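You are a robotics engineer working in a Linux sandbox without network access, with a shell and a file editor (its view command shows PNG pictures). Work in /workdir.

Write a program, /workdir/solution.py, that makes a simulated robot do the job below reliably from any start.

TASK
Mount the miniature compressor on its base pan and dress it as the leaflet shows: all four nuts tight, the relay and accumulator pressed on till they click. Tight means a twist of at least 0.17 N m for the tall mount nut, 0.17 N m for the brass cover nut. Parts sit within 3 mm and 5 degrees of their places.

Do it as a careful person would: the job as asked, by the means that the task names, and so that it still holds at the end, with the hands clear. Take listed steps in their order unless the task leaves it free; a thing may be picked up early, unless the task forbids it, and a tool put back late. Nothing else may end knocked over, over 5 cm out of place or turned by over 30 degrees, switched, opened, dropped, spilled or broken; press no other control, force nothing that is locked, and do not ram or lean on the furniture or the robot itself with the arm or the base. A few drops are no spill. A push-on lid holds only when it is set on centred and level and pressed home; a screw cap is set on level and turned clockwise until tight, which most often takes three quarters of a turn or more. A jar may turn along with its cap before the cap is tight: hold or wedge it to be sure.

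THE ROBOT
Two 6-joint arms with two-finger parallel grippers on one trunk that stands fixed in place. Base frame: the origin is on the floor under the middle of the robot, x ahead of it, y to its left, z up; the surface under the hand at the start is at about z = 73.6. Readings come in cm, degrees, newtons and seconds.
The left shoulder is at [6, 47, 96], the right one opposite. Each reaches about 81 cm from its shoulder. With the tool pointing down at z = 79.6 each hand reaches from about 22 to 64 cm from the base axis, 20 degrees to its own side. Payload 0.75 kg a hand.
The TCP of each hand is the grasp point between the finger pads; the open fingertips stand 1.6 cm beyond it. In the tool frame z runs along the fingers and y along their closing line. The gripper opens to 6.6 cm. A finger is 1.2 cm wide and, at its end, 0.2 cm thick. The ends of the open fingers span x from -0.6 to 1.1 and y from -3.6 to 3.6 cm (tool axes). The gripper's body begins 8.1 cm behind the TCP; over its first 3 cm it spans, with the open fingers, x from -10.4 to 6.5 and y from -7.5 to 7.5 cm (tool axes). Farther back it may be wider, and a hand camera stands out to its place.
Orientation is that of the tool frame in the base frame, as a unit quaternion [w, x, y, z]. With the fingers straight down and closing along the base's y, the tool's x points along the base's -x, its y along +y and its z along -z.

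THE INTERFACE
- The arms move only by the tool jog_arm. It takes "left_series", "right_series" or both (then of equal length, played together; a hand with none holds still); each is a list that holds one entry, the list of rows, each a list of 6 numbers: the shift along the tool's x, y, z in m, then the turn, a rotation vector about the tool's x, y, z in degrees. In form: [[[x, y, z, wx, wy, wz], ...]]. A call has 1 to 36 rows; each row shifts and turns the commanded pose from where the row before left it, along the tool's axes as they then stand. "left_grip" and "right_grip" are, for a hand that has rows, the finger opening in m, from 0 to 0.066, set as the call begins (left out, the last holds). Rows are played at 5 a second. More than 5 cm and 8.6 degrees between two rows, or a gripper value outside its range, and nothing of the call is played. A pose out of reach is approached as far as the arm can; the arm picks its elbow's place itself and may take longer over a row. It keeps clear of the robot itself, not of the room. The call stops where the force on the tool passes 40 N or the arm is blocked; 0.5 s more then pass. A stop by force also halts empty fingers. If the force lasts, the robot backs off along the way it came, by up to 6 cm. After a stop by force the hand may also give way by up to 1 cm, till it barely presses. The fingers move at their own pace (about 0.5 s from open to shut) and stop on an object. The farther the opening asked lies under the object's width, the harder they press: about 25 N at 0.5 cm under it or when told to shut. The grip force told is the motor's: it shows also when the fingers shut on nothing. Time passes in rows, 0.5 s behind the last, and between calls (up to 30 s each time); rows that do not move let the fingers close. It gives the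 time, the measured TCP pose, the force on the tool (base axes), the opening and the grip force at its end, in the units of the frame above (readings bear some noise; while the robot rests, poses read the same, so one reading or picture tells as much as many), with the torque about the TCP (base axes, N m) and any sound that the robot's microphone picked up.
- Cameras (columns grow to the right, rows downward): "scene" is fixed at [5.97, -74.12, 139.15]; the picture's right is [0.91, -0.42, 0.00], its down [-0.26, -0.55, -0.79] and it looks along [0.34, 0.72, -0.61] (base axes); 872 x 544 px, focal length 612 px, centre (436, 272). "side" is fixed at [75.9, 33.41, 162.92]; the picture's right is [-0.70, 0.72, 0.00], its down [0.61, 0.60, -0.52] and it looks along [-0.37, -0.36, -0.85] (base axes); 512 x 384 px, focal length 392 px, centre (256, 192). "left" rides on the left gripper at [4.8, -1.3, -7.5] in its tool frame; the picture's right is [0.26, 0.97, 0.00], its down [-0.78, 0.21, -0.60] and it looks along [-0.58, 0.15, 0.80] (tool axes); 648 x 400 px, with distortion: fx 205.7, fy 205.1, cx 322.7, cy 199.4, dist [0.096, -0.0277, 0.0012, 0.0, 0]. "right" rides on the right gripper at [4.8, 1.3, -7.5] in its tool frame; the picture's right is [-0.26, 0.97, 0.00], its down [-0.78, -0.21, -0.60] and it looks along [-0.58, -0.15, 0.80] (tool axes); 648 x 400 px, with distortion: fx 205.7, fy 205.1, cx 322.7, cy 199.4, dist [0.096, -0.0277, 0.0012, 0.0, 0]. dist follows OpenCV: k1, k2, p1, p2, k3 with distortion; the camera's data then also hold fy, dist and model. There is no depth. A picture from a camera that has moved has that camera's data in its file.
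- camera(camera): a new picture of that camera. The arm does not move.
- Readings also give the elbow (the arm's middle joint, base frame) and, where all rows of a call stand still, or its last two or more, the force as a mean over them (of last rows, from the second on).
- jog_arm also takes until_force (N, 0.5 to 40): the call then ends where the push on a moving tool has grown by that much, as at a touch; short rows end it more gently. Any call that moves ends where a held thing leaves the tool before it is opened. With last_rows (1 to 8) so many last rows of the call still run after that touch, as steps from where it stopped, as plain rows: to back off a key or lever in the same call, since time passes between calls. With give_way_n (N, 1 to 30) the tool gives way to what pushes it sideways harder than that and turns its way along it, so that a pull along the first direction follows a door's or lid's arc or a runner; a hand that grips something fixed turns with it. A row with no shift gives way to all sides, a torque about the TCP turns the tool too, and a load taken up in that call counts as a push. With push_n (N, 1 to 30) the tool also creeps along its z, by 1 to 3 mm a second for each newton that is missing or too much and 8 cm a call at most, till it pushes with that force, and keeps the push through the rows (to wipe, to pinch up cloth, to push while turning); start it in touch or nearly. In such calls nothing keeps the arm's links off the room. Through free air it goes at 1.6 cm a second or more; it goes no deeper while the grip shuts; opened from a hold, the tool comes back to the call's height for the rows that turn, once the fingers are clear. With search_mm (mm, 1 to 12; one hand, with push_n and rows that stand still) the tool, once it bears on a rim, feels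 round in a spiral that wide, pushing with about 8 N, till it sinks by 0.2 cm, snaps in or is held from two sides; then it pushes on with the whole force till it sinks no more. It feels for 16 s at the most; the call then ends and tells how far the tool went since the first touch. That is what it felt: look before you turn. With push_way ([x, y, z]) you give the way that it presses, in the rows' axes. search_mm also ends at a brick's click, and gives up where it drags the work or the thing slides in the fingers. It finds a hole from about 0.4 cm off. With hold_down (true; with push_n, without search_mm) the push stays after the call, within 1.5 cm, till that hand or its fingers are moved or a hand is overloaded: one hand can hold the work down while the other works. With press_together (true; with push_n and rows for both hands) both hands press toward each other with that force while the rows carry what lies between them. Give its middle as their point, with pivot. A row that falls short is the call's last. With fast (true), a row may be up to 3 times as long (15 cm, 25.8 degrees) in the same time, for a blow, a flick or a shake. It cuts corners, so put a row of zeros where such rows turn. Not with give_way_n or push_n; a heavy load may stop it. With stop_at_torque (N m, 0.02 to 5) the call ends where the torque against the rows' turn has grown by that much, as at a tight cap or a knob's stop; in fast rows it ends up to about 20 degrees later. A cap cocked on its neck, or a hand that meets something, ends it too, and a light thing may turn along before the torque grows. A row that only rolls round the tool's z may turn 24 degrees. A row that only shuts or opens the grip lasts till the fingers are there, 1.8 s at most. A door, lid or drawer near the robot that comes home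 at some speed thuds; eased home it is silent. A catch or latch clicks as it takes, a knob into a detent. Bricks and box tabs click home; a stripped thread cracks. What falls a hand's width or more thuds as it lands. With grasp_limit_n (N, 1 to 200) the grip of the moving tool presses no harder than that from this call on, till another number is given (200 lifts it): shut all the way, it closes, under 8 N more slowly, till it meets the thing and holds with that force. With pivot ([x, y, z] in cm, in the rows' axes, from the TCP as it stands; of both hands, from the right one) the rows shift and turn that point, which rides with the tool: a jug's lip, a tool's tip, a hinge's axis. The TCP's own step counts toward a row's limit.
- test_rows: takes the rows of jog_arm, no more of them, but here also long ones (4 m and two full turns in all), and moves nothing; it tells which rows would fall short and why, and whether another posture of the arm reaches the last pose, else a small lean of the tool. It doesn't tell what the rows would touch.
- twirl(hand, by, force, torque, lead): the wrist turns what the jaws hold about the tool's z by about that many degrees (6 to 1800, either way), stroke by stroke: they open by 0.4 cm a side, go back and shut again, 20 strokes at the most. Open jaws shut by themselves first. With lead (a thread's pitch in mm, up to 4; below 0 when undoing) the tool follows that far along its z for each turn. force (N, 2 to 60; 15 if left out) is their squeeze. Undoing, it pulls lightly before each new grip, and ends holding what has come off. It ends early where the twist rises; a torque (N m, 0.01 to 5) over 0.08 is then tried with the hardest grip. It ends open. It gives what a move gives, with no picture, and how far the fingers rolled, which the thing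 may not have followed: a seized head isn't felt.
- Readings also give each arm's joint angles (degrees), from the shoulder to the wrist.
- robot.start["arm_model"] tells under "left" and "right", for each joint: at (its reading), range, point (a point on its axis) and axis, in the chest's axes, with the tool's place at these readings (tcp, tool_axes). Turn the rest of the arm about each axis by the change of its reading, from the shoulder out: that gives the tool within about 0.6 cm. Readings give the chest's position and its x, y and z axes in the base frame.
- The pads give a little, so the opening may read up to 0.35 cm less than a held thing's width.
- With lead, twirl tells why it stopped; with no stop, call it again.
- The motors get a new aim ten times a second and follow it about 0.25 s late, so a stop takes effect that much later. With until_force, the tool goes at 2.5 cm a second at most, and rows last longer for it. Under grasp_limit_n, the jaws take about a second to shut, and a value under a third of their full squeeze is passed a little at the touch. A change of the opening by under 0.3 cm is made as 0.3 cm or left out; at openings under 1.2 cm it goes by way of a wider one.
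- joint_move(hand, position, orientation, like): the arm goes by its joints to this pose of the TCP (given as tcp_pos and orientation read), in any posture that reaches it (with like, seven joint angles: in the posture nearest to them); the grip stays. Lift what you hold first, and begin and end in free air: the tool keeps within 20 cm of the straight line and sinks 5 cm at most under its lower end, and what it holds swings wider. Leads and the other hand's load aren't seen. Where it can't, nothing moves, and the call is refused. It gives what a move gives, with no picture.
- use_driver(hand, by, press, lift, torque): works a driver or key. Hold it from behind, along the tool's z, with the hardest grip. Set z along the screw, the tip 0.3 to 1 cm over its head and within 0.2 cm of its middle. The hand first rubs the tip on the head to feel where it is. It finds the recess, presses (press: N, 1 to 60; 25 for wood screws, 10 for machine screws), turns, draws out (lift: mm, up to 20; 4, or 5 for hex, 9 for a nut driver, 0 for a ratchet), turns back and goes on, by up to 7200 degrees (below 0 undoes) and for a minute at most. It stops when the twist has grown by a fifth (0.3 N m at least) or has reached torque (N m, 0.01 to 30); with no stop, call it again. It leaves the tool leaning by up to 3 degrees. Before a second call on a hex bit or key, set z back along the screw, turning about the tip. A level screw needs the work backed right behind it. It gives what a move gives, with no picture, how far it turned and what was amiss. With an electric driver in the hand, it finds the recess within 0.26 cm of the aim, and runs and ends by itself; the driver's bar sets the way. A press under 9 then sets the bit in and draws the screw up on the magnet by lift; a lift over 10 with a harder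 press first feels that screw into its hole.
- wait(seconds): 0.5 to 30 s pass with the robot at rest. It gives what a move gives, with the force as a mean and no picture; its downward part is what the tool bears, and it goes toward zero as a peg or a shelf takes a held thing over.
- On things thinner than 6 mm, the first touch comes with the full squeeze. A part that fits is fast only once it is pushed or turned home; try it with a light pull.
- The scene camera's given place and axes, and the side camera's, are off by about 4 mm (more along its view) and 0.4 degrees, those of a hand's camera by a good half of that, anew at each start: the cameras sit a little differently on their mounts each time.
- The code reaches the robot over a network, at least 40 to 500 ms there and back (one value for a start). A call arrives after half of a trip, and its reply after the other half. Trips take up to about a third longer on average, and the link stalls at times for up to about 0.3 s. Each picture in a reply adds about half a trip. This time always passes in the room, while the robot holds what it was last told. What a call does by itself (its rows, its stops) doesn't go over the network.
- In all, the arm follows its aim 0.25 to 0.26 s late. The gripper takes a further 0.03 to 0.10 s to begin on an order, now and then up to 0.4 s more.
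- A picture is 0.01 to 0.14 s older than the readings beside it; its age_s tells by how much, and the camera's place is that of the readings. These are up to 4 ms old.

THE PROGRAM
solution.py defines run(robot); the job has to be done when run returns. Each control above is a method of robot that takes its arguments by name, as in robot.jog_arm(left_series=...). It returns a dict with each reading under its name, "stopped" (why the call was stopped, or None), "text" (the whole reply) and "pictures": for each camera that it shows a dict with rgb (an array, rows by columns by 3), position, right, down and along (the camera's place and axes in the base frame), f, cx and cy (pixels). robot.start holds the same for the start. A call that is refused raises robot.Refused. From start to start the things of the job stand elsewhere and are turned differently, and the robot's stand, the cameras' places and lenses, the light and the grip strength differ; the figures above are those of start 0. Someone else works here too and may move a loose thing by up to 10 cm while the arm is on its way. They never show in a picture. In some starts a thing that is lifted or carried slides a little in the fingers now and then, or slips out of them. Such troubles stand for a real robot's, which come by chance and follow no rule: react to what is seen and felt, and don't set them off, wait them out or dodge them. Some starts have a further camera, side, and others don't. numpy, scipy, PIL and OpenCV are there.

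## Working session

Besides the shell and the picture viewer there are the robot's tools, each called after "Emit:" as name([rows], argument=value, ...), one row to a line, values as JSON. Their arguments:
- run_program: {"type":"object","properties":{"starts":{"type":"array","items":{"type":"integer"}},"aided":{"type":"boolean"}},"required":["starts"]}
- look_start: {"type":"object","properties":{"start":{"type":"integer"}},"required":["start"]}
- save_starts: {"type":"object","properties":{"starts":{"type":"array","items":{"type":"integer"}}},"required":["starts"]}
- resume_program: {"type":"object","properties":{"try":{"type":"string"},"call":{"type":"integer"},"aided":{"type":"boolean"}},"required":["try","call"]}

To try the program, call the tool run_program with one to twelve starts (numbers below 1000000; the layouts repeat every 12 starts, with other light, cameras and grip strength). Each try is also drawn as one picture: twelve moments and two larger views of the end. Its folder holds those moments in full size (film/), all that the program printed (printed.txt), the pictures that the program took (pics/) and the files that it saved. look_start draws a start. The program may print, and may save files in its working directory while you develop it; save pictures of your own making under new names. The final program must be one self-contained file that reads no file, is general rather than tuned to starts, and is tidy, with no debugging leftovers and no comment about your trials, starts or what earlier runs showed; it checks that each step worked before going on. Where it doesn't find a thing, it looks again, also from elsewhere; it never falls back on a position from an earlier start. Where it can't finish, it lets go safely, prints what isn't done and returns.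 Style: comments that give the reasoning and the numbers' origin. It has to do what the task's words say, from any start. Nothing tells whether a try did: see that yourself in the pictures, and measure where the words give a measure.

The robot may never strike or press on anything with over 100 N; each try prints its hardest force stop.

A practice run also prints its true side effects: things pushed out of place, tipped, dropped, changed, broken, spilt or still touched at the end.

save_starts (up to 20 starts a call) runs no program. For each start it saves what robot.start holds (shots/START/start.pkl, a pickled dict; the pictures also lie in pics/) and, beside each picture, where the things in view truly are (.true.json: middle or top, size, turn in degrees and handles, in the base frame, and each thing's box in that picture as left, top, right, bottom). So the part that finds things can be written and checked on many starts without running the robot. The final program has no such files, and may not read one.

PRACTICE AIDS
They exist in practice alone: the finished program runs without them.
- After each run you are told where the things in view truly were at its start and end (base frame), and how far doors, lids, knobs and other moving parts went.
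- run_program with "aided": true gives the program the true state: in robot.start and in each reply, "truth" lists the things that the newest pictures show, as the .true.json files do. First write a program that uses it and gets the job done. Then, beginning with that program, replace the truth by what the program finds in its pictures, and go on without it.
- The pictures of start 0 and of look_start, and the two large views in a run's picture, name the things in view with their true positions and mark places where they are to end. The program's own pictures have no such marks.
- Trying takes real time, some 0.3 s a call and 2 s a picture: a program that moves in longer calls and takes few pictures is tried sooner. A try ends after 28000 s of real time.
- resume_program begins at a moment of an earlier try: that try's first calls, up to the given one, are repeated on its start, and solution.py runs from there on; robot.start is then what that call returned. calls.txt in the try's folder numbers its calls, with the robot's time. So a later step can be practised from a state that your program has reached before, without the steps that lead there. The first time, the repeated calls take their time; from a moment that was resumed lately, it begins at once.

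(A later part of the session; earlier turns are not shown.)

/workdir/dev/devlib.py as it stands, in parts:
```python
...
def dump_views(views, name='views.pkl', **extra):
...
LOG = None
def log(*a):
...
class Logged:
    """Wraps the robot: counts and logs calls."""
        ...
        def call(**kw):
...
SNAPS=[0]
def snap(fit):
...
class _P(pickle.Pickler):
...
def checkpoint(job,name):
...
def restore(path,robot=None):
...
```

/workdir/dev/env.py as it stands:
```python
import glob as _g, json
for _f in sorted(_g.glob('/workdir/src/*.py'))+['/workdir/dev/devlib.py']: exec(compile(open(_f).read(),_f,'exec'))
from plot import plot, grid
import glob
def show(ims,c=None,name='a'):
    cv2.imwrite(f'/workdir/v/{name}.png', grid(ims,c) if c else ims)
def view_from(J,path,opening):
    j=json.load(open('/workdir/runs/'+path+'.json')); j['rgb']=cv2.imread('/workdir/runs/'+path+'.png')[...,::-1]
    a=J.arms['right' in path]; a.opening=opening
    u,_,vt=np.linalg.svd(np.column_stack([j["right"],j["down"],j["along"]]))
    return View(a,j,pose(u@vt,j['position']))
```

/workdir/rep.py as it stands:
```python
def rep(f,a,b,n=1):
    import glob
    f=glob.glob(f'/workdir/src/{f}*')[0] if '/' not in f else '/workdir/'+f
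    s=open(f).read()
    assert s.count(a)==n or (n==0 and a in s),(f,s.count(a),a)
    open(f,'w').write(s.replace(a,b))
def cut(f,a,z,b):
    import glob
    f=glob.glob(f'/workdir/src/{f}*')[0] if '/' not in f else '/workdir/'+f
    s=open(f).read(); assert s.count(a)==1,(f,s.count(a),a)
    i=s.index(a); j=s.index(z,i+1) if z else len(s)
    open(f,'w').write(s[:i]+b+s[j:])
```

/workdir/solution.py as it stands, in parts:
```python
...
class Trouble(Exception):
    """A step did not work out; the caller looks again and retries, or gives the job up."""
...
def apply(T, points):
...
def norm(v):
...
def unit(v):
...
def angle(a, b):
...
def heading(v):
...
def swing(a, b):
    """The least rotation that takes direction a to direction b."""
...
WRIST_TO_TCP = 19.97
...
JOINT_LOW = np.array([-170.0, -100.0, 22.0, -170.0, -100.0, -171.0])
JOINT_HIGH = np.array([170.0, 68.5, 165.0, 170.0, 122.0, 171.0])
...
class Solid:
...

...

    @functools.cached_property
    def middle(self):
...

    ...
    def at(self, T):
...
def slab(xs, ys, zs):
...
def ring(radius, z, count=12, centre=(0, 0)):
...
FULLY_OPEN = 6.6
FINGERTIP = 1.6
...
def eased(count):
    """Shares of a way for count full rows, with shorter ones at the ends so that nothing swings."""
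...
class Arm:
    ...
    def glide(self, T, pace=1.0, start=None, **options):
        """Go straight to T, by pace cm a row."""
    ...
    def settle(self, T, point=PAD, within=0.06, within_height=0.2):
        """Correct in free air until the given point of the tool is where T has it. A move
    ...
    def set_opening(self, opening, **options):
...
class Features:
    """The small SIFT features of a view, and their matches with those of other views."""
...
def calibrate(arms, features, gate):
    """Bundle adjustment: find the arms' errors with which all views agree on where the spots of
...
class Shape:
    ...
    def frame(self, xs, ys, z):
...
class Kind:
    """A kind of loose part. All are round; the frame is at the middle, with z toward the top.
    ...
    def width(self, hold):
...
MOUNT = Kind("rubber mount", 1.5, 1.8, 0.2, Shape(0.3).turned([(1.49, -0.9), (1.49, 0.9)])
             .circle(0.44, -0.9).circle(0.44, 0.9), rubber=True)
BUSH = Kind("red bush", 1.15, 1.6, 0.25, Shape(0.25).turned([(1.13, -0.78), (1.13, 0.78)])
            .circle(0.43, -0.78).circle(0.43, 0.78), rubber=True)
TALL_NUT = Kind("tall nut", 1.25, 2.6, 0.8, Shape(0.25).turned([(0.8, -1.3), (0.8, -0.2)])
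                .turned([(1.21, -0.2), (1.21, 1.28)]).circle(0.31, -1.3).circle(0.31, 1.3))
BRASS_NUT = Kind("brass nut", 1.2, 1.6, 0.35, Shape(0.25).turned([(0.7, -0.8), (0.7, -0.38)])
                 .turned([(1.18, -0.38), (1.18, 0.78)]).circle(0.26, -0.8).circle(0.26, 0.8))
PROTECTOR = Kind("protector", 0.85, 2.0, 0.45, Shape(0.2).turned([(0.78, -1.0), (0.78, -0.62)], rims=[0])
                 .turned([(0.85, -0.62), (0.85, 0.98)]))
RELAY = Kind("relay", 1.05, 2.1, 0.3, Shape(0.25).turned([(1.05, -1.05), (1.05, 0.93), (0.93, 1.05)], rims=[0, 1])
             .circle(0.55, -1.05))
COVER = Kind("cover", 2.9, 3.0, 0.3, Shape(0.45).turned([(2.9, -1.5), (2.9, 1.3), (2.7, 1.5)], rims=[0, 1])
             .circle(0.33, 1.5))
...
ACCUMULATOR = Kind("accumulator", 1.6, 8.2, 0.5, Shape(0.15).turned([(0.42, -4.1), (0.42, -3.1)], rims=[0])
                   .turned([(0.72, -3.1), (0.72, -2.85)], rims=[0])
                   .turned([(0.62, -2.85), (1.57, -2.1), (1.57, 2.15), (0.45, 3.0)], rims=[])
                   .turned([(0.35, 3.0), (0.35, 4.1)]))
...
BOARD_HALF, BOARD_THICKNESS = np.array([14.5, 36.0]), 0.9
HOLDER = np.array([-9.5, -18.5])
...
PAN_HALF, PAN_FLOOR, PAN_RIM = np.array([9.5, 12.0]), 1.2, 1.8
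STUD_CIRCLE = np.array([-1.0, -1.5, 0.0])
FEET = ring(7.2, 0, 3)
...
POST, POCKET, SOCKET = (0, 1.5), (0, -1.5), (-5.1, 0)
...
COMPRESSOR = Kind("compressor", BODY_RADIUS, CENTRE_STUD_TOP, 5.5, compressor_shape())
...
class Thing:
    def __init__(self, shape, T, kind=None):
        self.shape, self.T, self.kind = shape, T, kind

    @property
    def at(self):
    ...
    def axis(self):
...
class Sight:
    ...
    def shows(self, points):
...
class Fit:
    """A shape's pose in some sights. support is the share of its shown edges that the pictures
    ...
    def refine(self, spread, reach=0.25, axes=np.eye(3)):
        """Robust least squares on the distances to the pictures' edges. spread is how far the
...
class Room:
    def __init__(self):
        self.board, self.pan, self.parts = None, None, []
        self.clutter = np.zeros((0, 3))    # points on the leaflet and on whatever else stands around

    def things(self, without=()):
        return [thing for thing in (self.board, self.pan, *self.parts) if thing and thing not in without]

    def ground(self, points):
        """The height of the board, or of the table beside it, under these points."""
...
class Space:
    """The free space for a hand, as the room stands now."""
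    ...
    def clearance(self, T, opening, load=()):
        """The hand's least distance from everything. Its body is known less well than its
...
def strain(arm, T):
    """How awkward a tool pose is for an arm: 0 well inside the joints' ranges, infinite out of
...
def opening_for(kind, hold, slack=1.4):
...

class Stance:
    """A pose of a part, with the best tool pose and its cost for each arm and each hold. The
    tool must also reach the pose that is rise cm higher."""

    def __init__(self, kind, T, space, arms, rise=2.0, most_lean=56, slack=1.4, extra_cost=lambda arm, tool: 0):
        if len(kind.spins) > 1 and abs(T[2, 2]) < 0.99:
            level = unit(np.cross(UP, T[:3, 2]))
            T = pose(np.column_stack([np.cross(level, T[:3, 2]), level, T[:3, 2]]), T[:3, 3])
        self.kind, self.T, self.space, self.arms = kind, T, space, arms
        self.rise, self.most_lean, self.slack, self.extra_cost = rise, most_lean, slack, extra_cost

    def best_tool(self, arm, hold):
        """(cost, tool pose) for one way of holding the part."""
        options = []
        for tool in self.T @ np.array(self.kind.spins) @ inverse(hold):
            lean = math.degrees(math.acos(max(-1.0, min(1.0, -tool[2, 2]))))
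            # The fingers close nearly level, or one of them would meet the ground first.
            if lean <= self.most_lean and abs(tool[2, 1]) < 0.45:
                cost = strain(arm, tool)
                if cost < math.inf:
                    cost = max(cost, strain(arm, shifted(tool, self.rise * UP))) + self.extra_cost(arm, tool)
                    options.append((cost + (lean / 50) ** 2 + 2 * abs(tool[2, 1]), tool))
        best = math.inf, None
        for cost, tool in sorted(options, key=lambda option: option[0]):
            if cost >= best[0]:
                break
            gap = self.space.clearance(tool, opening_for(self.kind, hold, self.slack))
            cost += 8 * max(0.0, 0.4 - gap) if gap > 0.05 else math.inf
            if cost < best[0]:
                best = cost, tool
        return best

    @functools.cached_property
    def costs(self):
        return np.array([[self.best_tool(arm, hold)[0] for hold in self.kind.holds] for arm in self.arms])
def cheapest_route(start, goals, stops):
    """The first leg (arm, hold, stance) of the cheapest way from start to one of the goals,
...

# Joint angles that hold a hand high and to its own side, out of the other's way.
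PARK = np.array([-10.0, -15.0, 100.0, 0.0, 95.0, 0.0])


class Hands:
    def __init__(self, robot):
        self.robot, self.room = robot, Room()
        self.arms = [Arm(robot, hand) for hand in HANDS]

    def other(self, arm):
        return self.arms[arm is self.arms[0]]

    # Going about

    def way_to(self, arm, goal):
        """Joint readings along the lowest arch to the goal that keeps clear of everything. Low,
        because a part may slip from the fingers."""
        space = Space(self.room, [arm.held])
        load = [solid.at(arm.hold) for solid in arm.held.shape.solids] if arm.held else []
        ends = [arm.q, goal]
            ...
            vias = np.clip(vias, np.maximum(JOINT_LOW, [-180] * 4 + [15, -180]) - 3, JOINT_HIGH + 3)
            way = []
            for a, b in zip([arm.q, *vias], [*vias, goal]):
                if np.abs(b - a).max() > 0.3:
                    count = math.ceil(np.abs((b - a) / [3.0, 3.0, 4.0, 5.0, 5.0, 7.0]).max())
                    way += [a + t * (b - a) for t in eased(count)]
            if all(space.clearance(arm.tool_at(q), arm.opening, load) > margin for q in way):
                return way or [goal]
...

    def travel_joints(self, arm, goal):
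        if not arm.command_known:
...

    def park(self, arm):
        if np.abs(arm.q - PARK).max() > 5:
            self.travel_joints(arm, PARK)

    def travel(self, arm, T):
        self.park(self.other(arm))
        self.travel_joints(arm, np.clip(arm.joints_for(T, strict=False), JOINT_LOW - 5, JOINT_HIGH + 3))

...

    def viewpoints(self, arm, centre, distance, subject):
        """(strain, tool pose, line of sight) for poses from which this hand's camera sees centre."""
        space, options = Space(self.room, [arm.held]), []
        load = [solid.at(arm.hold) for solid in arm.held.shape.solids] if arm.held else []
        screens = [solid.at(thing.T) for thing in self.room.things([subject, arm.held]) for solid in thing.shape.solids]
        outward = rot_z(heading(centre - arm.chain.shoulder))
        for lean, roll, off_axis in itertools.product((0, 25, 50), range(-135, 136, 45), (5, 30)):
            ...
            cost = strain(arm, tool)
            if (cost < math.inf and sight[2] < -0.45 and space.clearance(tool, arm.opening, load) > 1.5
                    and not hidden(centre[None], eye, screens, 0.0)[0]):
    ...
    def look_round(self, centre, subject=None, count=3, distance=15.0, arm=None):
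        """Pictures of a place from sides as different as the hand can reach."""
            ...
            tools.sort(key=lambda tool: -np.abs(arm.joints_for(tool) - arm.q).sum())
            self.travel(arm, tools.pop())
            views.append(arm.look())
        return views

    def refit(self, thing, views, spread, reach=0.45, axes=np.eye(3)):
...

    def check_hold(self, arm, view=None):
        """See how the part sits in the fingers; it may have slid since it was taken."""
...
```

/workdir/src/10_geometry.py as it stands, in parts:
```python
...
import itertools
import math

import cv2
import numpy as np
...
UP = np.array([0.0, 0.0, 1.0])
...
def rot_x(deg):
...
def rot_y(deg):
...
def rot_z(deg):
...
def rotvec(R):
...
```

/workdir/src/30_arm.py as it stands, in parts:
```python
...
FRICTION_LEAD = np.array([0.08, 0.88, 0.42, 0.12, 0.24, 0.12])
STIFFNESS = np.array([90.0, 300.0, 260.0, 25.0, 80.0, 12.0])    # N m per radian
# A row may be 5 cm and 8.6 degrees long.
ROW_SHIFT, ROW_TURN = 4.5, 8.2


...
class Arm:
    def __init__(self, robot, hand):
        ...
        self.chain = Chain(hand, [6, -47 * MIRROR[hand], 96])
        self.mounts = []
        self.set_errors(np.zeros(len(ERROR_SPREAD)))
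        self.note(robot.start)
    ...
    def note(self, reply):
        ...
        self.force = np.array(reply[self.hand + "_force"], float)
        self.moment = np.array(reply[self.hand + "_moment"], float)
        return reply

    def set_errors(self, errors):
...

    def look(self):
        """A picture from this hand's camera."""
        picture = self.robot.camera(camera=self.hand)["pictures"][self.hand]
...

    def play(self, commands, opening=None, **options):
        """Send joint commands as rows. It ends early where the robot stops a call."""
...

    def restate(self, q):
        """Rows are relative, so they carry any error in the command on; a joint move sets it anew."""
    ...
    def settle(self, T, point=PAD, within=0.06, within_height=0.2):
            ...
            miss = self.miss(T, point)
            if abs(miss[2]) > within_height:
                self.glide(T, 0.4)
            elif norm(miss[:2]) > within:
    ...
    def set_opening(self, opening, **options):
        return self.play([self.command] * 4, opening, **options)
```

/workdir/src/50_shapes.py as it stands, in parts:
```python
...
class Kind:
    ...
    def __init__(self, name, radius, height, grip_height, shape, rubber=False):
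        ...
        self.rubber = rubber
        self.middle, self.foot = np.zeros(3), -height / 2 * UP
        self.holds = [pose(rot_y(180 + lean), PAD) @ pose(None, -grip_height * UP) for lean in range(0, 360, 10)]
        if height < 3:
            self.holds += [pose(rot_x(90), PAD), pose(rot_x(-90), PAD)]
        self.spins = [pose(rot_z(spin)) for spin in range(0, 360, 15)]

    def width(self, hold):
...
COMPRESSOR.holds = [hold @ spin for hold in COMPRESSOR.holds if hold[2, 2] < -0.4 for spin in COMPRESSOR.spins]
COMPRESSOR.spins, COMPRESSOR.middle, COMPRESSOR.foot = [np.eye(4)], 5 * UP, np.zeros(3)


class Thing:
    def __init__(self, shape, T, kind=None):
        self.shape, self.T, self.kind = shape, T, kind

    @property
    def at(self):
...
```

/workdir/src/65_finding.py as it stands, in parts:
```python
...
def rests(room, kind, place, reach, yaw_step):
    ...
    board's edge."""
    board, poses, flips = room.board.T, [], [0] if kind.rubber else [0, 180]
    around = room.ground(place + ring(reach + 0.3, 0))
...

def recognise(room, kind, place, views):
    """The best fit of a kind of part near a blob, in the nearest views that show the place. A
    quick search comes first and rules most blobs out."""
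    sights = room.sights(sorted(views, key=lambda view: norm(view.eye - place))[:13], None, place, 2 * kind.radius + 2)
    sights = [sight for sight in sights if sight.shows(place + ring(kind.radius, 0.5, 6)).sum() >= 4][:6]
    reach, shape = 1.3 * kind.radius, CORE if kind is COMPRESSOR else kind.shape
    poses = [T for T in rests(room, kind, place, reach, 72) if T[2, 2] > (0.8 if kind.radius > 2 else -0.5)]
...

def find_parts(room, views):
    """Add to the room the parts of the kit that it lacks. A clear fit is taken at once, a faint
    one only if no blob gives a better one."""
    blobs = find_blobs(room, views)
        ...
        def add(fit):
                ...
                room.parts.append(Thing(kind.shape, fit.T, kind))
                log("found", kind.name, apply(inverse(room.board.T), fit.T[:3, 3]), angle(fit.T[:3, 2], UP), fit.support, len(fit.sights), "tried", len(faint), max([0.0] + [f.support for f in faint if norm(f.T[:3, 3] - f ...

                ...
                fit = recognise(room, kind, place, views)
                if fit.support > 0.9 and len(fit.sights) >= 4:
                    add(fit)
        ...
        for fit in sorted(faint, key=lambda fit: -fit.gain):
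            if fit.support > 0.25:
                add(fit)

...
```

```bash
cd /workdir && cat > /tmp/p.py <<'EOF'
from rep import *
rep('30','''STIFFNESS = np.array([90.0, 300.0, 260.0, 25.0, 80.0, 12.0])    # N m per radian
# A row may be 5 cm and 8.6 degrees long.
ROW_SHIFT, ROW_TURN = 4.5, 8.2
''','''# N m per radian, from how the force readings grow with a joint's lag.
STIFFNESS = np.array([63.0, 260.0, 270.0, 80.0, 100.0, 9.0])
# A row may be 5 cm and 8.6 degrees long, a pure roll 24 degrees.
ROW_SHIFT, ROW_TURN, ROW_ROLL = 4.5, 8.2, 23.0
''')
rep('30','''        self.mounts = []
''','''        self.mounts, self.clicks = [], 0
''')
rep('30','''        self.moment = np.array(reply[self.hand + "_moment"], float)
''','''        self.moment = np.array(reply[self.hand + "_moment"], float)
        self.clicks += bool(re.search("heard.*(snap|click)", reply["text"]))
''')
rep('10','import math\n','import math\nimport re\n')
rep('30','''    def look(self):
''','''    def lead_for(self, q, point, force, moment=(0, 0, 0)):
        """How far the joints' commands must lead for a point of the tool to exert a force."""
        J = self.jacobian(q, point)
        return np.degrees((np.degrees(J[:3].T @ force) / 100 + J[3:].T @ moment) / STIFFNESS)

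    def look(self):
''')
cut('30','    def play(','    def restate(','''    def send(self, rows, opening=None, **options):
        """Play rows, in as many calls as it takes. It ends early where the robot stops a call."""
        if opening is not None:
            options[self.hand + "_grip"] = min(0.066, max(0.0, opening / 100))
        for first in range(0, len(rows), 36):
            reply = self.note(self.robot.jog_arm(**{self.hand + "_series": [rows[first:first + 36]]}, **options))
            if reply["stopped"] or "push_n" in options:
                self.lose_command()
                break
        return reply

    def play(self, commands, **options):
        """Send joint commands as rows."""
        rows, T = [], self.chain.forward(self.command)
        for q in commands:
            start, end = T, self.chain.forward(q)
            count = row_count(start, end)
            for i in range(1, count + 1):
                before, T = T, between(start, end, i / count)
                step = inverse(before) @ T
                rows.append(np.concatenate([step[:3, 3] / 100, rotvec(step)]).round(7).tolist())
        self.command = np.array(commands[-1])
        return self.send(rows, **options)

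    def roll(self, by, wait=0, pace=ROW_ROLL, **options):
        """Turn about the tool's z, clockwise as the wrist sees it, after wait rows for the fingers."""
        count = max(1, math.ceil(abs(by) / pace))
        self.command[5] += by * MIRROR[self.hand]
        return self.send([[0.0] * 6] * wait + [[0.0] * 5 + [float(by / count)]] * count, **options)

    def lose_command(self):
        """After the robot has steered by itself, the command is reckoned from the force reading,
        which is the motors' torque and so their lag."""
        self.command = (self.q + GRAVITY_LEAD * gravity_loads(self.q) + self.trim
                        - self.lead_for(self.q, np.zeros(3), self.force, self.moment))
        self.command_known = False

''')
rep('30','''        return self.play([self.command] * 4, opening, **options)
''','''        return self.roll(0, 3, opening=opening, **options)

    # Moves in touch

    def rest(self, T=None, point=PAD, push=0.0):
        """Aim at T without a lead for friction, so that nothing creeps, and let a point of the tool
        press straight down. Merely aiming lower would also push sideways, as the joints give unevenly."""
        q = self.q if T is None else self.joints_for(T, strict=False)
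        goal = q + GRAVITY_LEAD * gravity_loads(q) + self.trim + self.lead_for(q, point, -push * UP)
        self.way[:] = 0
        return self.play([self.command + share * (goal - self.command) for share in (0.4, 0.8, 1, 1)])

    def press(self, T, point, push):
        """Press down on what the tool touches, on the plumb line through T."""
        return self.rest(shifted(T, self.miss(T, point)[2] * UP), point, push)

    def lower(self, T, point, lowest=-0.4):
        """Sink along the plumb line through T till something bears the tool, or to the lowest
        height. Returns the height above T. Friction alone reads as up to 4 N."""
        aim = self.miss(T, point)[2]
        while aim > lowest - 0.7 and self.miss(T, point)[2] > lowest:
            self.follow([self.joints_for(shifted(T, (aim - step) * UP), strict=False) for step in (0.15, 0.3, 0.4)], free=False)
            aim -= 0.4
            log("    lower", aim, self.miss(T, point), self.force)
            if self.force[2] > 5.5:
                break
        return self.miss(T, point)[2]
''')
rep('30','''            if abs(miss[2]) > within_height:
''','''            if self.force[2] > 7:
                break
            if abs(miss[2]) > within_height:
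''')
rep('50','''        self.holds = [pose(rot_y(180 + lean), PAD) @ pose(None, -grip_height * UP) for lean in range(0, 360, 10)]
        if height < 3:
            self.holds += [pose(rot_x(90), PAD), pose(rot_x(-90), PAD)]
        self.spins = [pose(rot_z(spin)) for spin in range(0, 360, 15)]
''','''        # The rubber parts are the same either way up.
        self.flips, most_lean = ((0, 180), 90) if rubber else ((0,), 180)
        self.holds = [pose(rot_y(180 + lean), PAD) @ pose(None, -grip_height * UP) for lean in range(-most_lean, most_lean, 10)]
        if height < 3:
            self.holds += [pose(rot_x(90), PAD), pose(rot_x(-90), PAD)]
        self.spins = [pose(rot_z(spin) @ rot_x(flip)) for spin in range(0, 360, 15) for flip in self.flips]
''')
rep('65','''                if fit.support > 0.9 and len(fit.sights) >= 4:''','''                if fit.support > 0.5 and fit.gain > 20 and len(fit.sights) >= 4:''')
EOF
python3 - < /tmp/p.py; cd dev; sed -i 's/fit.support, len(fit.sights), "tried"/fit.gain, fit.support, len(fit.sights), "tried"/' ../src/65_finding.py; (python3 t9.py 0 & python3 t9.py 1; wait); grep found /tmp/f0.txt | head -32; cat t8.py
```

```text
1 17.5 [('protector', 0.2, 177, 0)]
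0 21.6 [('protector', 0.2, 167, 90), ('tall nut', 0.3, 13, 0), ('brass nut', 0.3, 162, 90)]
2 12.6 [('protector', 0.1, 174, 0)]
3 22.1 [('tall nut', 0.3, 11, 0)]
4 24.8 []
5 23.0 [('brass nut', 0.4, 162, 90)]
6 11.2 [('protector', 0.2, 180, 0)]
7 25.1 [('protector', 0.4, 175, 0)]
8 20.6 [('brass nut', 0.7, 16, 90)]
9 13.2 []
10 23.6 []
11 27.1 [('protector', 44.4, 90, 0), ('tall nut', 14.8, 1, 90)]
found compressor [  3.92 -24.45   0.12] 0.04 234.62 0.53 6 tried 5 0.14
found red bush [-13.97   8.54   0.78] 0.19 40.20 0.52 5 tried 0 0.00
found red bush [ 5.12 18.86  0.95] 1.93 67.90 0.66 6 tried 0 0.00
found red bush [-0.67 18.66  0.92] 1.67 61.79 0.65 6 tried 0 0.00
found relay [13.52 18.75  1.27] 0.74 42.99 0.62 6 tried 0 0.00
found brass nut [-16.52 -22.14   0.08] 162.24 13.87 0.33 5 tried 57 0.33
found accumulator [-12.18 -35.19   1.62] 90.70 31.78 0.45 5 tried 24 0.32
found rubber mount [ 8.13 30.25  1.06] 0.45 89.15 0.68 6 tried 0 0.00
found rubber mount [14.04 33.35  1.08] 0.10 75.91 0.62 6 tried 0 0.00
found rubber mount [-14.07  30.26   0.95] 0.45 81.72 0.62 6 tried 0 0.00
found tall nut [-1.93 37.55  0.44] 6.85 35.39 0.52 6 tried 8 0.37
found tall nut [-7.7  23.33  1.32] 12.91 37.45 0.45 6 tried 34 0.42
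found tall nut [16.35 25.76  0.53] 88.41 14.72 0.34 6 tried 34 0.45
found cover [-12.95 -11.16   1.65] 0.38 66.56 0.49 6 tried 29 0.20
found protector [ -3.84 -37.56  -0.15] 167.42 8.17 0.41 4 tried 23 0.44
found compressor [  4.2  -25.63   0.08] 0.23 153.76 0.52 6 tried 5 0.17
found red bush [-13.44  35.61   0.76] 1.09 57.26 0.62 6 tried 0 0.00
found red bush [-0.47 28.81  0.84] 1.23 69.94 0.70 6 tried 0 0.00
found red bush [-8.68 18.5   0.78] 1.72 58.21 0.69 6 tried 0 0.00
found relay [-4.18 41.92  0.13] 174.74 35.95 0.51 6 tried 0 0.00
found brass nut [ -9.86 -10.78   0.65] 7.61 42.85 0.56 6 tried 0 0.00
found accumulator [-11.77 -22.04   1.48] 89.92 59.46 0.48 6 tried 27 0.33
found rubber mount [ 7.75 25.89  0.95] 0.19 76.36 0.67 6 tried 0 0.00
found rubber mount [-15.79  18.98   0.39] 22.48 67.39 0.59 6 tried 0 0.00
found rubber mount [-4.05 20.8   0.85] 0.29 84.32 0.72 6 tried 0 0.00
found tall nut [ 0.95 20.43  1.24] 2.30 44.28 0.53 6 tried 7 0.49
found tall nut [ 7.7  18.23  1.35] 3.45 36.04 0.49 6 tried 43 0.45
found tall nut [15.44 37.19  0.45] 4.17 26.26 0.45 6 tried 43 0.49
found cover [-10.08 -28.42   1.58] 0.37 64.07 0.54 5 tried 3 0.17
found protector [-17.99 -22.     0.11] 173.85 21.57 0.65 5 tried 1 0.46
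found compressor [  3.92 -24.47   0.02] 0.21 134.66 0.53 5 tried 4 0.15
found red bush [-14.37  23.98   0.76] 1.07 53.35 0.57 6 tried 0 0.00
from env import *
J=restore('../runs/018_start7/ck_524.pkl'); R=J.room; c=R.parts[0]; ims=[]
for n,o in (('484',3.05),('521',1.54),('576',1.96)):
    v=view_from(J,f'018_start7/pics/{n}_right',o)
    Jn=restore('../runs/018_start7/ck_%d.pkl'%{'484':435,'521':471,'576':524}[n]); c=Jn.room.parts[0]
    for sp in ([.3,.3,.02,.05,.05,1],[.3,.3,.3,2,2,2]):
        f=Jn.refit(c,[v],sp); ims+=overlay(f,500,5,[0,0,8]); print(apply(inverse(R.pan.T),f.T[:3,3]),rotvec(inverse(R.pan.T)@f.T))
show(ims[::2]+ims[1::2],3)
```

```bash
cd /workdir && cat > /tmp/p.py <<'EOF'
from rep import *
rep('50','''        self.shape, self.T, self.kind = shape, T, kind
''','''        self.shape, self.T, self.kind = shape, T, kind
        self.parent = None    # what it is mounted on
''')
rep('60','''        self.clutter = np.zeros((0, 3))    # points on the leaflet and on whatever else stands around
''','''        self.clutter = np.zeros((0, 3))    # points on the leaflet and on whatever else stands around
        self.workplace = None              # the pose at which the pan is to be worked on
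''')
rep('60','''    def ground(self, points):''','''    def loose(self, kind=None):
        return [part for part in self.parts if not part.parent and kind in (None, part.kind)]

    def move(self, thing, T):
        """Note a thing's new pose, and with it that of all that is mounted on it."""
        for part in self.parts:
            if part.parent is thing:
                self.move(part, T @ inverse(thing.T) @ part.T)
        thing.T = T

    def leeway(self, points, workplace):
        """How far points lie outside the pan's way to a workplace, with 1 cm to spare for its
        swerving and 3 cm round the workplace, where the unit would be in the gripper's way."""
        gaps = []
        for share in np.linspace(0, 1, 9):
            own = apply(inverse(between(self.pan.T, workplace, share)), points)[..., :2]
            gaps.append(np.linalg.norm(np.maximum(np.abs(own) - PAN_HALF, 0), axis=-1) - (3 if share == 1 else 1))
        return np.min(gaps, axis=0)

    def ground(self, points):''')
cut('60','class Stance:','    @functools.cached_property','''class Stance:
    """A pose of a part, with the best tool pose and its cost for each arm and each hold. The
    tool must also reach the pose that is rise cm higher, and have room to back off."""

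    def __init__(self, kind, T, space, arms, rise=2.0, most_lean=56, slack=1.4, extra_cost=lambda arm, tool: 0):
        if len(kind.spins) > 1 and abs(T[2, 2]) < 0.99:
            level = unit(np.cross(UP, T[:3, 2]))
            T = pose(np.column_stack([np.cross(level, T[:3, 2]), level, T[:3, 2]]), T[:3, 3])
        self.kind, self.T, self.space, self.arms = kind, T, space, arms
        self.rise, self.most_lean, self.slack, self.extra_cost = rise, most_lean, slack, extra_cost

    def best_tool(self, arm, hold, leniency=0.0):
        """(cost, tool pose) for one way of holding the part. A part that is already in the hand
        is never held quite as planned, so the tool may then lean by leniency degrees more."""
        options = []
        for tool in self.T @ np.array(self.kind.spins) @ inverse(hold):
            lean = math.degrees(math.acos(max(-1.0, min(1.0, -tool[2, 2]))))
            # The fingers close nearly level, or one of them would meet the ground first.
            if lean <= self.most_lean + leniency and abs(tool[2, 1]) < 0.45:
                cost = strain(arm, tool)
                if cost < math.inf:
                    cost = max(cost, strain(arm, shifted(tool, self.rise * UP))) + self.extra_cost(arm, tool)
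                    options.append((cost + (lean / 50) ** 2 + 2 * abs(tool[2, 1]), tool))
        best, opening = (math.inf, None), opening_for(self.kind, hold, self.slack)
        for cost, tool in sorted(options, key=lambda option: option[0]):
            if cost >= best[0]:
                break
            gap = self.space.clearance(tool, opening)
            cost += 8 * max(0.0, 0.4 - gap) if gap > (-0.2 if leniency else 0.05) else math.inf
            if cost < best[0] and self.space.clearance(backed_off(tool, 0.6 * self.kind.standoff), opening) > min(gap, 0) - 0.1:
                best = cost, tool
        return best

''')
rep('60','''class Stance:''','''def backed_off(tool, distance):
    """The tool drawn back along its fingers and a little upward."""
    return shifted(tool, distance * unit(UP - 2 * tool[:3, 2]))


class Stance:''')
rep('50','''        self.middle, self.foot = np.zeros(3), -height / 2 * UP
''','''        self.middle, self.foot = np.zeros(3), -height / 2 * UP
        self.span = max(radius, 0.4 * height)    # its radius on the board, however it rests
        self.standoff = 4.0                      # how far the fingers back off to be clear of it
''')
rep('50','''COMPRESSOR.spins, COMPRESSOR.middle, COMPRESSOR.foot = [np.eye(4)], 5 * UP, np.zeros(3)
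''','''COMPRESSOR.spins, COMPRESSOR.middle, COMPRESSOR.foot = [np.eye(4)], 5 * UP, np.zeros(3)
COMPRESSOR.span, COMPRESSOR.standoff = 6.5, 9.0
# A nut that is to be screwed on is held on the tool's axis.
for nut in (TALL_NUT, BRASS_NUT):
    min(nut.holds, key=lambda hold: hold[2, 2])[0, 3] = 0.0
# A stud or a piece of the rim, by which the pan is drawn along.
HANDLE = Kind("base pan", 0.3, 3.0, 0.0, None)
''')
cut('70','# Joint angles that hold','class Hands','''# Joint angles that hold a hand high and to its own side, out of the other's way.
PARK = np.array([-10.0, -15.0, 100.0, 0.0, 95.0, 0.0])
# Joint angles from which a hand's camera overlooks the table from 20 cm or more above it. Every
# joint varies among them, so that the calibration can tell the joints' errors apart.
OUTLOOKS = np.array([[25, -10, 105, 0, 80, 20], [15, -5, 115, 22, 48, 65], [45, 19, 71, -15, 100, 124],
                     [45, 16, 88, 20, 52, 75], [55, 28, 52, -8, 108, 45], [58, 27, 74, -32, 88, 15],
                     [26, 18, 79, 18, 95, -55], [52, 14, 80, -15, 62, -75], [55, 10, 104, -45, 66, -105],
                     [35, -15, 122, 5, 40, -145]], float)
# The least support of a fit that is believed. A wrong pose seldom gets more from near.
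BELIEVED = 0.33


def joint_line(a, b):
    """Rows from one posture to another, at about 15 cm a second."""
    count = math.ceil(np.abs((b - a) / [3.0, 3.0, 4.0, 5.0, 5.0, 7.0]).max())
    return [a + share * (b - a) for share in eased(count)]


''')
rep('70','''            way = []
            for a, b in zip([arm.q, *vias], [*vias, goal]):
                if np.abs(b - a).max() > 0.3:
                    count = math.ceil(np.abs((b - a) / [3.0, 3.0, 4.0, 5.0, 5.0, 7.0]).max())
                    way += [a + t * (b - a) for t in eased(count)]
''','''            way = [q for a, b in zip([arm.q, *vias], [*vias, goal]) if np.abs(b - a).max() > 0.3 for q in joint_line(a, b)]
''')
rep('70','''        space, options = Space(self.room, [arm.held]), []
        load = [solid.at(arm.hold) for solid in arm.held.shape.solids] if arm.held else []
        screens = [solid.at(thing.T) for thing in self.room.things([subject, arm.held]) for solid in thing.shape.solids]
''','''        space, options = Space(self.room), []
        screens = [solid.at(thing.T) for thing in self.room.things([subject]) for solid in thing.shape.solids]
''')
rep('70','space.clearance(tool, arm.opening, load) > 1.5','space.clearance(tool, FULLY_OPEN) > 1.5')
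rep('70','''            self.travel(arm, tools.pop())
''','''            self.travel(arm, tools.pop())
            if arm.opening < FULLY_OPEN - 0.3:
                arm.set_opening(FULLY_OPEN)
''')
rep('70','''    def viewpoints(self''','''    def survey(self):
        """Pictures of the whole table, from one hand after the other. Both begin and end parked."""
        views = []
        for arm in self.arms:
            for outlook in OUTLOOKS:
                self.go(arm, joint_line(arm.q, outlook) + [outlook] * 2, opening=FULLY_OPEN)
                views.append(arm.look())
            self.go(arm, joint_line(arm.q, PARK))
        return views

    def explore(self):
        """Calibrate the arms and find everything."""
        for arm in self.arms:
            arm.restate(PARK)
        room, views = Room(), self.survey()
        features = [Features(view) for view in views]
        for gate in (8, 1, 0.4):
            spots = calibrate(self.arms, features, gate)
        room.board = find_board(views, spots)
        room.pan = find_pan(room, views)
        room.clutter = find_clutter(room, spots)
        find_parts(room, views)
        self.room = room

    def take_stock(self, refuted=()):
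        """Look over the table again, and find anew whatever is no longer in its place."""
        room = self.room
        for arm in self.arms:
            self.park(arm)
        views = self.survey()
        if self.refit(room.pan, views, SLIDING).support < BELIEVED:
            room.move(room.pan, find_pan(room, views).T)
        for part in room.loose():
            if Fit(part.shape, part.T, nearest_sights(room, part.kind, part.at, views, part)).refine(LOOSE).support < BELIEVED:
                room.parts.remove(part)
        find_parts(room, views, refuted)

    def viewpoints(self''')
cut('70','    def travel_joints(','    def park(','''    def go(self, arm, way, **options):
        if not arm.command_known:
            arm.restate(arm.command)
        if arm.follow(way, **options)["stopped"]:
            raise Trouble("the %s hand was stopped on its way" % arm.hand)

''')
rep('70','self.travel_joints(arm, PARK)','self.go(arm, self.way_to(arm, PARK))')
rep('70','self.travel_joints(arm, np.clip(arm.joints_for(T, strict=False), JOINT_LOW - 5, JOINT_HIGH + 3))','self.go(arm, self.way_to(arm, np.clip(arm.joints_for(T, strict=False), JOINT_LOW - 5, JOINT_HIGH + 3)))')
cut('70','    def check_hold(',None,'''    def inspect(self, part):
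        """Look at a loose part from near, to know just how it rests. Returns whether it is there."""
        kind, place = part.kind, apply(part.T, part.kind.middle)
        views = self.look_round(place, part, 4, 11.5 + 1.5 * kind.span)
        sights = self.room.sights(views, part)
        if kind is COMPRESSOR:
            fit = fit_compressor(Fit(CORE, part.T, sights).search((0.9, 0.9, 0), 0.3).refine(LOOSE))
        else:
            fit = max(fit_part(self.room, kind, place, 0.9, sights), Fit(part.shape, part.T, sights).refine(LOOSE),
                      key=lambda fit: fit.gain)
        log("INSPECT", kind.name, fit.T[:3, 3], fit.T[:3, 3] - part.at, angle(fit.T[:3, 2], UP), fit.support, fit.gain, snap(fit), keep(self, part, views), truth(self, kind, fit.T[:3, 3]))
        if fit.support < BELIEVED:
            return False
        # What stands nearly flat stands quite flat.
        flat = self.room.board.axis * np.sign(fit.T[2, 2])
        part.T = pose(swing(fit.T[:3, 2], flat) @ fit.T[:3, :3], fit.T[:3, 3]) if angle(fit.T[:3, 2], flat) < 7 else fit.T
        return True

    def locate(self, kind, part=None):
        """A loose part of a kind, seen from near: the given one, unless it is gone."""
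        refuted = []
        for _ in range(5):
            part = part or min(self.room.loose(kind), key=lambda part: norm(part.at - self.room.pan.at), default=None)
            if part and self.inspect(part):
                return part
            if part:
                self.room.parts.remove(part)
                refuted.append(part.at)
            self.take_stock(refuted)
            part = None
        raise Trouble("no loose %s was found" % kind.name)

    def check_grip(self, arm):
        # The pads give by 1 to 2 mm.
        if abs(arm.opening + 0.15 - arm.held.kind.width(arm.hold)) > 0.45:
            raise Trouble("the %s is not in the fingers" % arm.held.kind.name)

    def check_hold(self, arm):
        """See how the part sits in the fingers, since it may slide at any time. Returns the view."""
        self.check_grip(arm)
        part, view = arm.held, arm.look()
        part.T = view.tool @ arm.hold
        fit = self.refit(part, [view], [0.3, 0.05, 0.3, 2, 8, 2], 0.6, view.tool[:3, :3])
        if fit.support < BELIEVED:
            raise Trouble("the %s does not sit in the fingers as it should" % part.kind.name)
        # One picture misjudges the part's distance by up to 2 mm and its tilt by up to 5 degrees.
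        # So while nothing has slid, these are kept as the part was taken.
        sight, shift = unit(part.at - view.eye), fit.T[:3, 3] - part.at
        slid = norm(np.cross(shift, sight)) > 0.15 or angle(fit.T[:3, 2], part.axis) > 6
        if not slid:
            arm.depth_error = shift @ sight
        part.T = pose((fit if slid or part.kind is COMPRESSOR else part).T[:3, :3], fit.T[:3, 3] - arm.depth_error * sight)
        arm.hold = inverse(view.tool) @ part.T
        log("  hold", slid, part.at, angle(part.axis, UP), truth(self, part.kind, part.at))
        return view

    # Taking and setting down

    def close_in(self, arm, tool, standoff):
        """Bring the open fingers round a thing, correcting once half way in."""
        arm.glide(backed_off(tool, 0.55 * standoff), 0.8)
        arm.settle(backed_off(tool, 0.55 * standoff), within=0.15, within_height=0.4)
        arm.glide(shifted(tool, 0.1 * UP), 0.5)
        arm.settle(tool, within=0.1, within_height=0.15)
        log("  take miss", arm.miss(tool))

    def take(self, arm, part, stance, hold):
        kind, tool = part.kind, stance.best_tool(arm, hold)[1]
        grip = inverse(part.T) @ tool
        arm.set_opening(opening_for(kind, hold))
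        self.travel(arm, backed_off(tool, kind.standoff))
        fit = self.refit(part, [arm.look()], [0.3, 0.3, 0.03, 0.3, 0.3, 2])
        if fit.support < BELIEVED or norm(fit.T[:3, 3] - part.at) > 0.8:
            raise Trouble("the %s is not where it was" % kind.name)
        part.T = fit.T
        self.close_in(arm, part.T @ grip, kind.standoff)
        arm.held, arm.hold, arm.depth_error = part, inverse(arm.tool) @ part.T, 0.0
        arm.hold[1, 3] = 0.0
        arm.set_opening(0.0, grasp_limit_n=8 if kind.rubber else 200)
        arm.glide(shifted(arm.tool, 2.0 * UP), 0.5)
        self.check_hold(arm)

    def let_go(self, arm, slack=1.4):
        """Open the fingers and draw them back."""
        part, tool = arm.held, arm.tool
        part.T, arm.held = tool @ arm.hold, None
        arm.rest()
        arm.set_opening(min(FULLY_OPEN, arm.opening + 0.15 + slack))
        arm.glide(backed_off(tool, part.kind.standoff), 0.6)

    def set_down(self, arm, stance):
        tool = stance.best_tool(arm, arm.hold, 10)[1]
        if tool is None:
            raise Trouble("the %s has turned in the fingers" % arm.held.kind.name)
        self.travel(arm, shifted(tool, 2.0 * UP))
        arm.glide(shifted(tool, 0.7 * UP), 0.5)
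        height = arm.lower(tool, PAD, -1.0)
        log("  set down", height)
        self.let_go(arm)

    def free_spots(self, part):
        """Places with room round them, on the board or on the table by its left end: some that
        both hands reach, and some near each."""
        room, span = self.room, part.kind.span
        own = np.array(slab(np.arange(-12, 12.1, 1.5), np.arange(-33, 48.1, 1.5), [0]))
        on_board = (np.abs(own[:, :2]) < BOARD_HALF - span - 1).all(1)
        spots = apply(room.board.T, own)
        spots[:, 2] = room.ground(spots)
        points = np.vstack([room.clutter] + [apply(thing.T, thing.shape.skin) for thing in room.things([part, room.board])]
                           + [apply(room.board.T, ring(1.3, 0, 8, HOLDER))])
        free = np.minimum(spatial.cKDTree(points[:, :2]).query(spots[:, :2])[0], room.leeway(spots, room.workplace) + 2) - span
        usable = (free > 2.2) & (on_board | (own[:, 1] > BOARD_HALF[1] + span + 4))
        reaches = np.array([np.linalg.norm((spots - arm.chain.shoulder)[:, :2], axis=1) for arm in self.arms])
        chosen = []
        for reach in (reaches.max(0), *reaches):
            # The arms are handiest from 40 to 54 cm before their shoulders.
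            worth = np.where(usable, np.minimum(free, 5.0) + 1.5 * on_board - 0.5 * np.maximum(0, np.abs(reach - 47) - 7), -np.inf)
            for _ in range(3):
                for spot in chosen:
                    worth[np.linalg.norm(spots - spot, axis=1) < 4] = -np.inf
                if worth.max() > -np.inf:
                    chosen.append(spots[worth.argmax()])
        return chosen

    def stops(self, part, lying):
        """Stances in which a part can be set down on its way. The accumulator cannot stand."""
        kind, space = part.kind, Space(self.room, [part])
        if lying:
            rests = [pose(rot_z(yaw) @ rot_y(90), kind.radius * UP) for yaw in range(0, 360, 45) if kind.radius < 2]
        else:
            rests = [pose(rot_z(yaw), -kind.foot) for yaw in range(0, 360, 30 if kind is COMPRESSOR else 360) if kind is not ACCUMULATOR]
        return [Stance(kind, pose(self.room.board.T[:3, :3], spot) @ rest, space, self.arms)
                for spot in self.free_spots(part) for rest in rests]

    def next_leg(self, part, goals=None):
        """(start, arm, hold, end) of the next move toward one of the goals; without goals, to any
        free spot. A part is laid on its side, where it may roll, only if nothing else will do."""
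        start = Stance(part.kind, part.T, Space(self.room, [] if part.kind is COMPRESSOR else [part]), self.arms)
        stops = []
        for lying in (False, True):
            stops += self.stops(part, lying)
            leg = cheapest_route(start, goals or stops, stops)
            if leg:
                log("LEG", part.kind.name, part.at, leg[0].hand, leg[1][:3, 2], "goal" if leg[2] in (goals or ()) else "stop", leg[2].T[:3, 3], leg[2].T[:3, 2], "cpu", time.process_time())
                return (start, *leg)
        raise Trouble("no way to bring the %s to its place" % part.kind.name)

    def empty_hand(self, arm):
        """After trouble: put down what the hand still holds."""
        part = arm.held
        if part and arm.opening < 0.5:
            self.room.parts.remove(part)
            arm.held = None
        elif part:
            for lying in (False, True):
                costs = {stop: stop.best_tool(arm, arm.hold, 10)[0] for stop in self.stops(part, lying)}
                if min(costs.values(), default=math.inf) < math.inf:
                    return self.set_down(arm, min(costs, key=costs.get))
            # It cannot rest as it is held, so it is let go just above the board and found again.
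            spot = min(self.free_spots(part), key=lambda spot: abs(norm(spot - arm.chain.shoulder) - 52))
            tool = pose(rot_z(heading(spot - arm.chain.shoulder)) @ rot_y(180), spot + 2 * UP)
            self.travel(arm, shifted(tool, (part.kind.span + 3) * UP))
            arm.lower(tool, PAD)
            self.let_go(arm)


''')
rep('65','''def recognise(room, kind, place, views):
    """The best fit of a kind of part near a blob, in the nearest views that show the place. A
    quick search comes first and rules most blobs out."""
    sights = room.sights(sorted(views, key=lambda view: norm(view.eye - place))[:13], None, place, 2 * kind.radius + 2)
    sights = [sight for sight in sights if sight.shows(place + ring(kind.radius, 0.5, 6)).sum() >= 4][:6]
''','''def nearest_sights(room, kind, place, views, part=None):
    """The nearest views that would show a part at a place."""
    sights = room.sights(sorted(views, key=lambda view: norm(view.eye - place))[:13], part, place, 2 * kind.radius + 2)
    return [sight for sight in sights if sight.shows(place + ring(kind.radius, 0.5, 6)).sum() >= 4][:6]


def recognise(room, kind, place, views):
    """The best fit of a kind of part near a blob. A quick search comes first and rules most
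    blobs out."""
    sights = nearest_sights(room, kind, place, views)
''')
rep('65','''def find_parts(room, views):
    """Add to the room the parts of the kit that it lacks. A clear fit is taken at once, a faint
    one only if no blob gives a better one."""''','''def find_parts(room, views, refuted=()):
    """Add to the room the parts of the kit that it lacks. A clear fit is taken at once, a faint
    one only if no blob gives a better one and a closer look has not yet refuted it."""''')
rep('65','''            if fit.support > 0.25:
''','''            if fit.support > 0.25 and all(norm(fit.T[:3, 3] - place) > 1.5 for place in refuted):
''')
rep('65','''    board, poses, flips = room.board.T, [], [0] if kind.rubber else [0, 180]''','''    board, poses, flips = room.board.T, [], (0,) if kind.rubber else (0, 180)''')
EOF
python3 - < /tmp/p.py
cat > src/80_assembly.py <<'EOF'
# ---------------------------------------------------------------------------------------------
# The leaflet's steps.
# ---------------------------------------------------------------------------------------------

class Step:
    """One part's way into its seat, which is given in the frame of the pan or of the compressor.
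    entry is the height above the seat at which part and seat first meet, catch that at which the
    part waits to be screwed or pressed home. aside keeps it off the centre stud on its way down."""

    def __init__(self, kind, on_pan, seat, entry, catch=0.0, most_lean=35, aside=(0, 0, 0)):
        self.kind, self.on_pan, self.seat = kind, on_pan, pose(None, seat)
        self.entry, self.catch, self.most_lean, self.aside = entry, catch, most_lean, np.array(aside)


STUDS = STUD_CIRCLE + FEET
STEPS = [*[Step(MOUNT, True, stud + 2.1 * UP, 4.5) for stud in STUDS],
         Step(COMPRESSOR, True, STUD_CIRCLE + 3.1 * UP, 2.6),
         *[Step(BUSH, True, stud + 4.1 * UP, 2.4) for stud in STUDS],
         *[Step(TALL_NUT, True, stud + 6.2 * UP, 0.8, 0.55, most_lean=2) for stud in STUDS],
         Step(ACCUMULATOR, False, (*SOCKET, 6.4), 1.05, 0.15, most_lean=56),
         Step(PROTECTOR, False, (*POCKET, 8.8), 0.65, most_lean=25, aside=(0, -0.6, 0)),
         Step(RELAY, False, (*POST, 8.85), 0.7, 0.46, most_lean=25, aside=(0, 0.6, 0)),
         Step(COVER, False, (0, 0, 9.3), 2.1),
         Step(BRASS_NUT, False, (0, 0, 11.6), 0.8, 0.5, most_lean=2)]
HOVER = 2.2          # the height above the entry from which a seat is last looked at
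ROLL_END = 160.0     # the wrist's roll is used this far either way
TIGHT = 0.28         # N m: the task's 0.17, with a margin for the wrist's friction of up to 0.05
# Where the fingertips press on a part that clicks home: their height on it, and their opening.
PRESS_POINTS = {RELAY: (1.05, 0.8), ACCUMULATOR: (2.9, 1.2)}


class Job(Hands):
    def __init__(self, robot):
        super().__init__(robot)
        self.sighted = None    # the arm that has last seen a seat from near, and the seat's owner

    # The pan's place. A nut can be turned only with the tool upright, which an arm manages to
    # about 59 cm from its shoulder, and so the pan has to be drawn nearer.

    def reach_to_spare(self, T):
        """For the pan at T, how much farther the better placed arm could reach over its studs."""
        nuts = apply(T, [*(STUDS + 6.2 * UP), STUD_CIRCLE + 14.7 * UP])
        wrists = nuts + (WRIST_TO_TCP + 2 + HOVER + 1) * UP
        return max(60.0 - np.linalg.norm(wrists - arm.chain.shoulder, axis=1).max() for arm in self.arms)

    def in_the_way(self, workplace):
        return [part for part in self.room.loose()
                if self.room.leeway(apply(part.T, part.shape.skin), workplace).min() < (-0.5 if part.kind is COMPRESSOR else 0)]

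    def choose_workplace(self):
        """The place in reach that takes the least drawing and clearing. The pan's skids may overhang
        the board's front edge by a few cm, and it has to pass the holder that is fixed on the board."""
        room = self.room
        if self.reach_to_spare(room.pan.T) > 0:
            return room.pan.T
        places = [room.board.T @ pose(None, place) for place in slab(np.arange(-8, 4.1), np.arange(-4, 23.1), [0])]
        places = [T for T in places if self.reach_to_spare(T) > 1.0]
        if not places:
            raise Trouble("the board has no place for the pan within reach")
        return min(places, key=lambda T: norm(T[:3, 3] - room.pan.at) + 3 * len(self.in_the_way(T)))

    def clear_way(self):
        for _ in range(12):
            parts = self.in_the_way(self.room.workplace)
            if not parts:
                return
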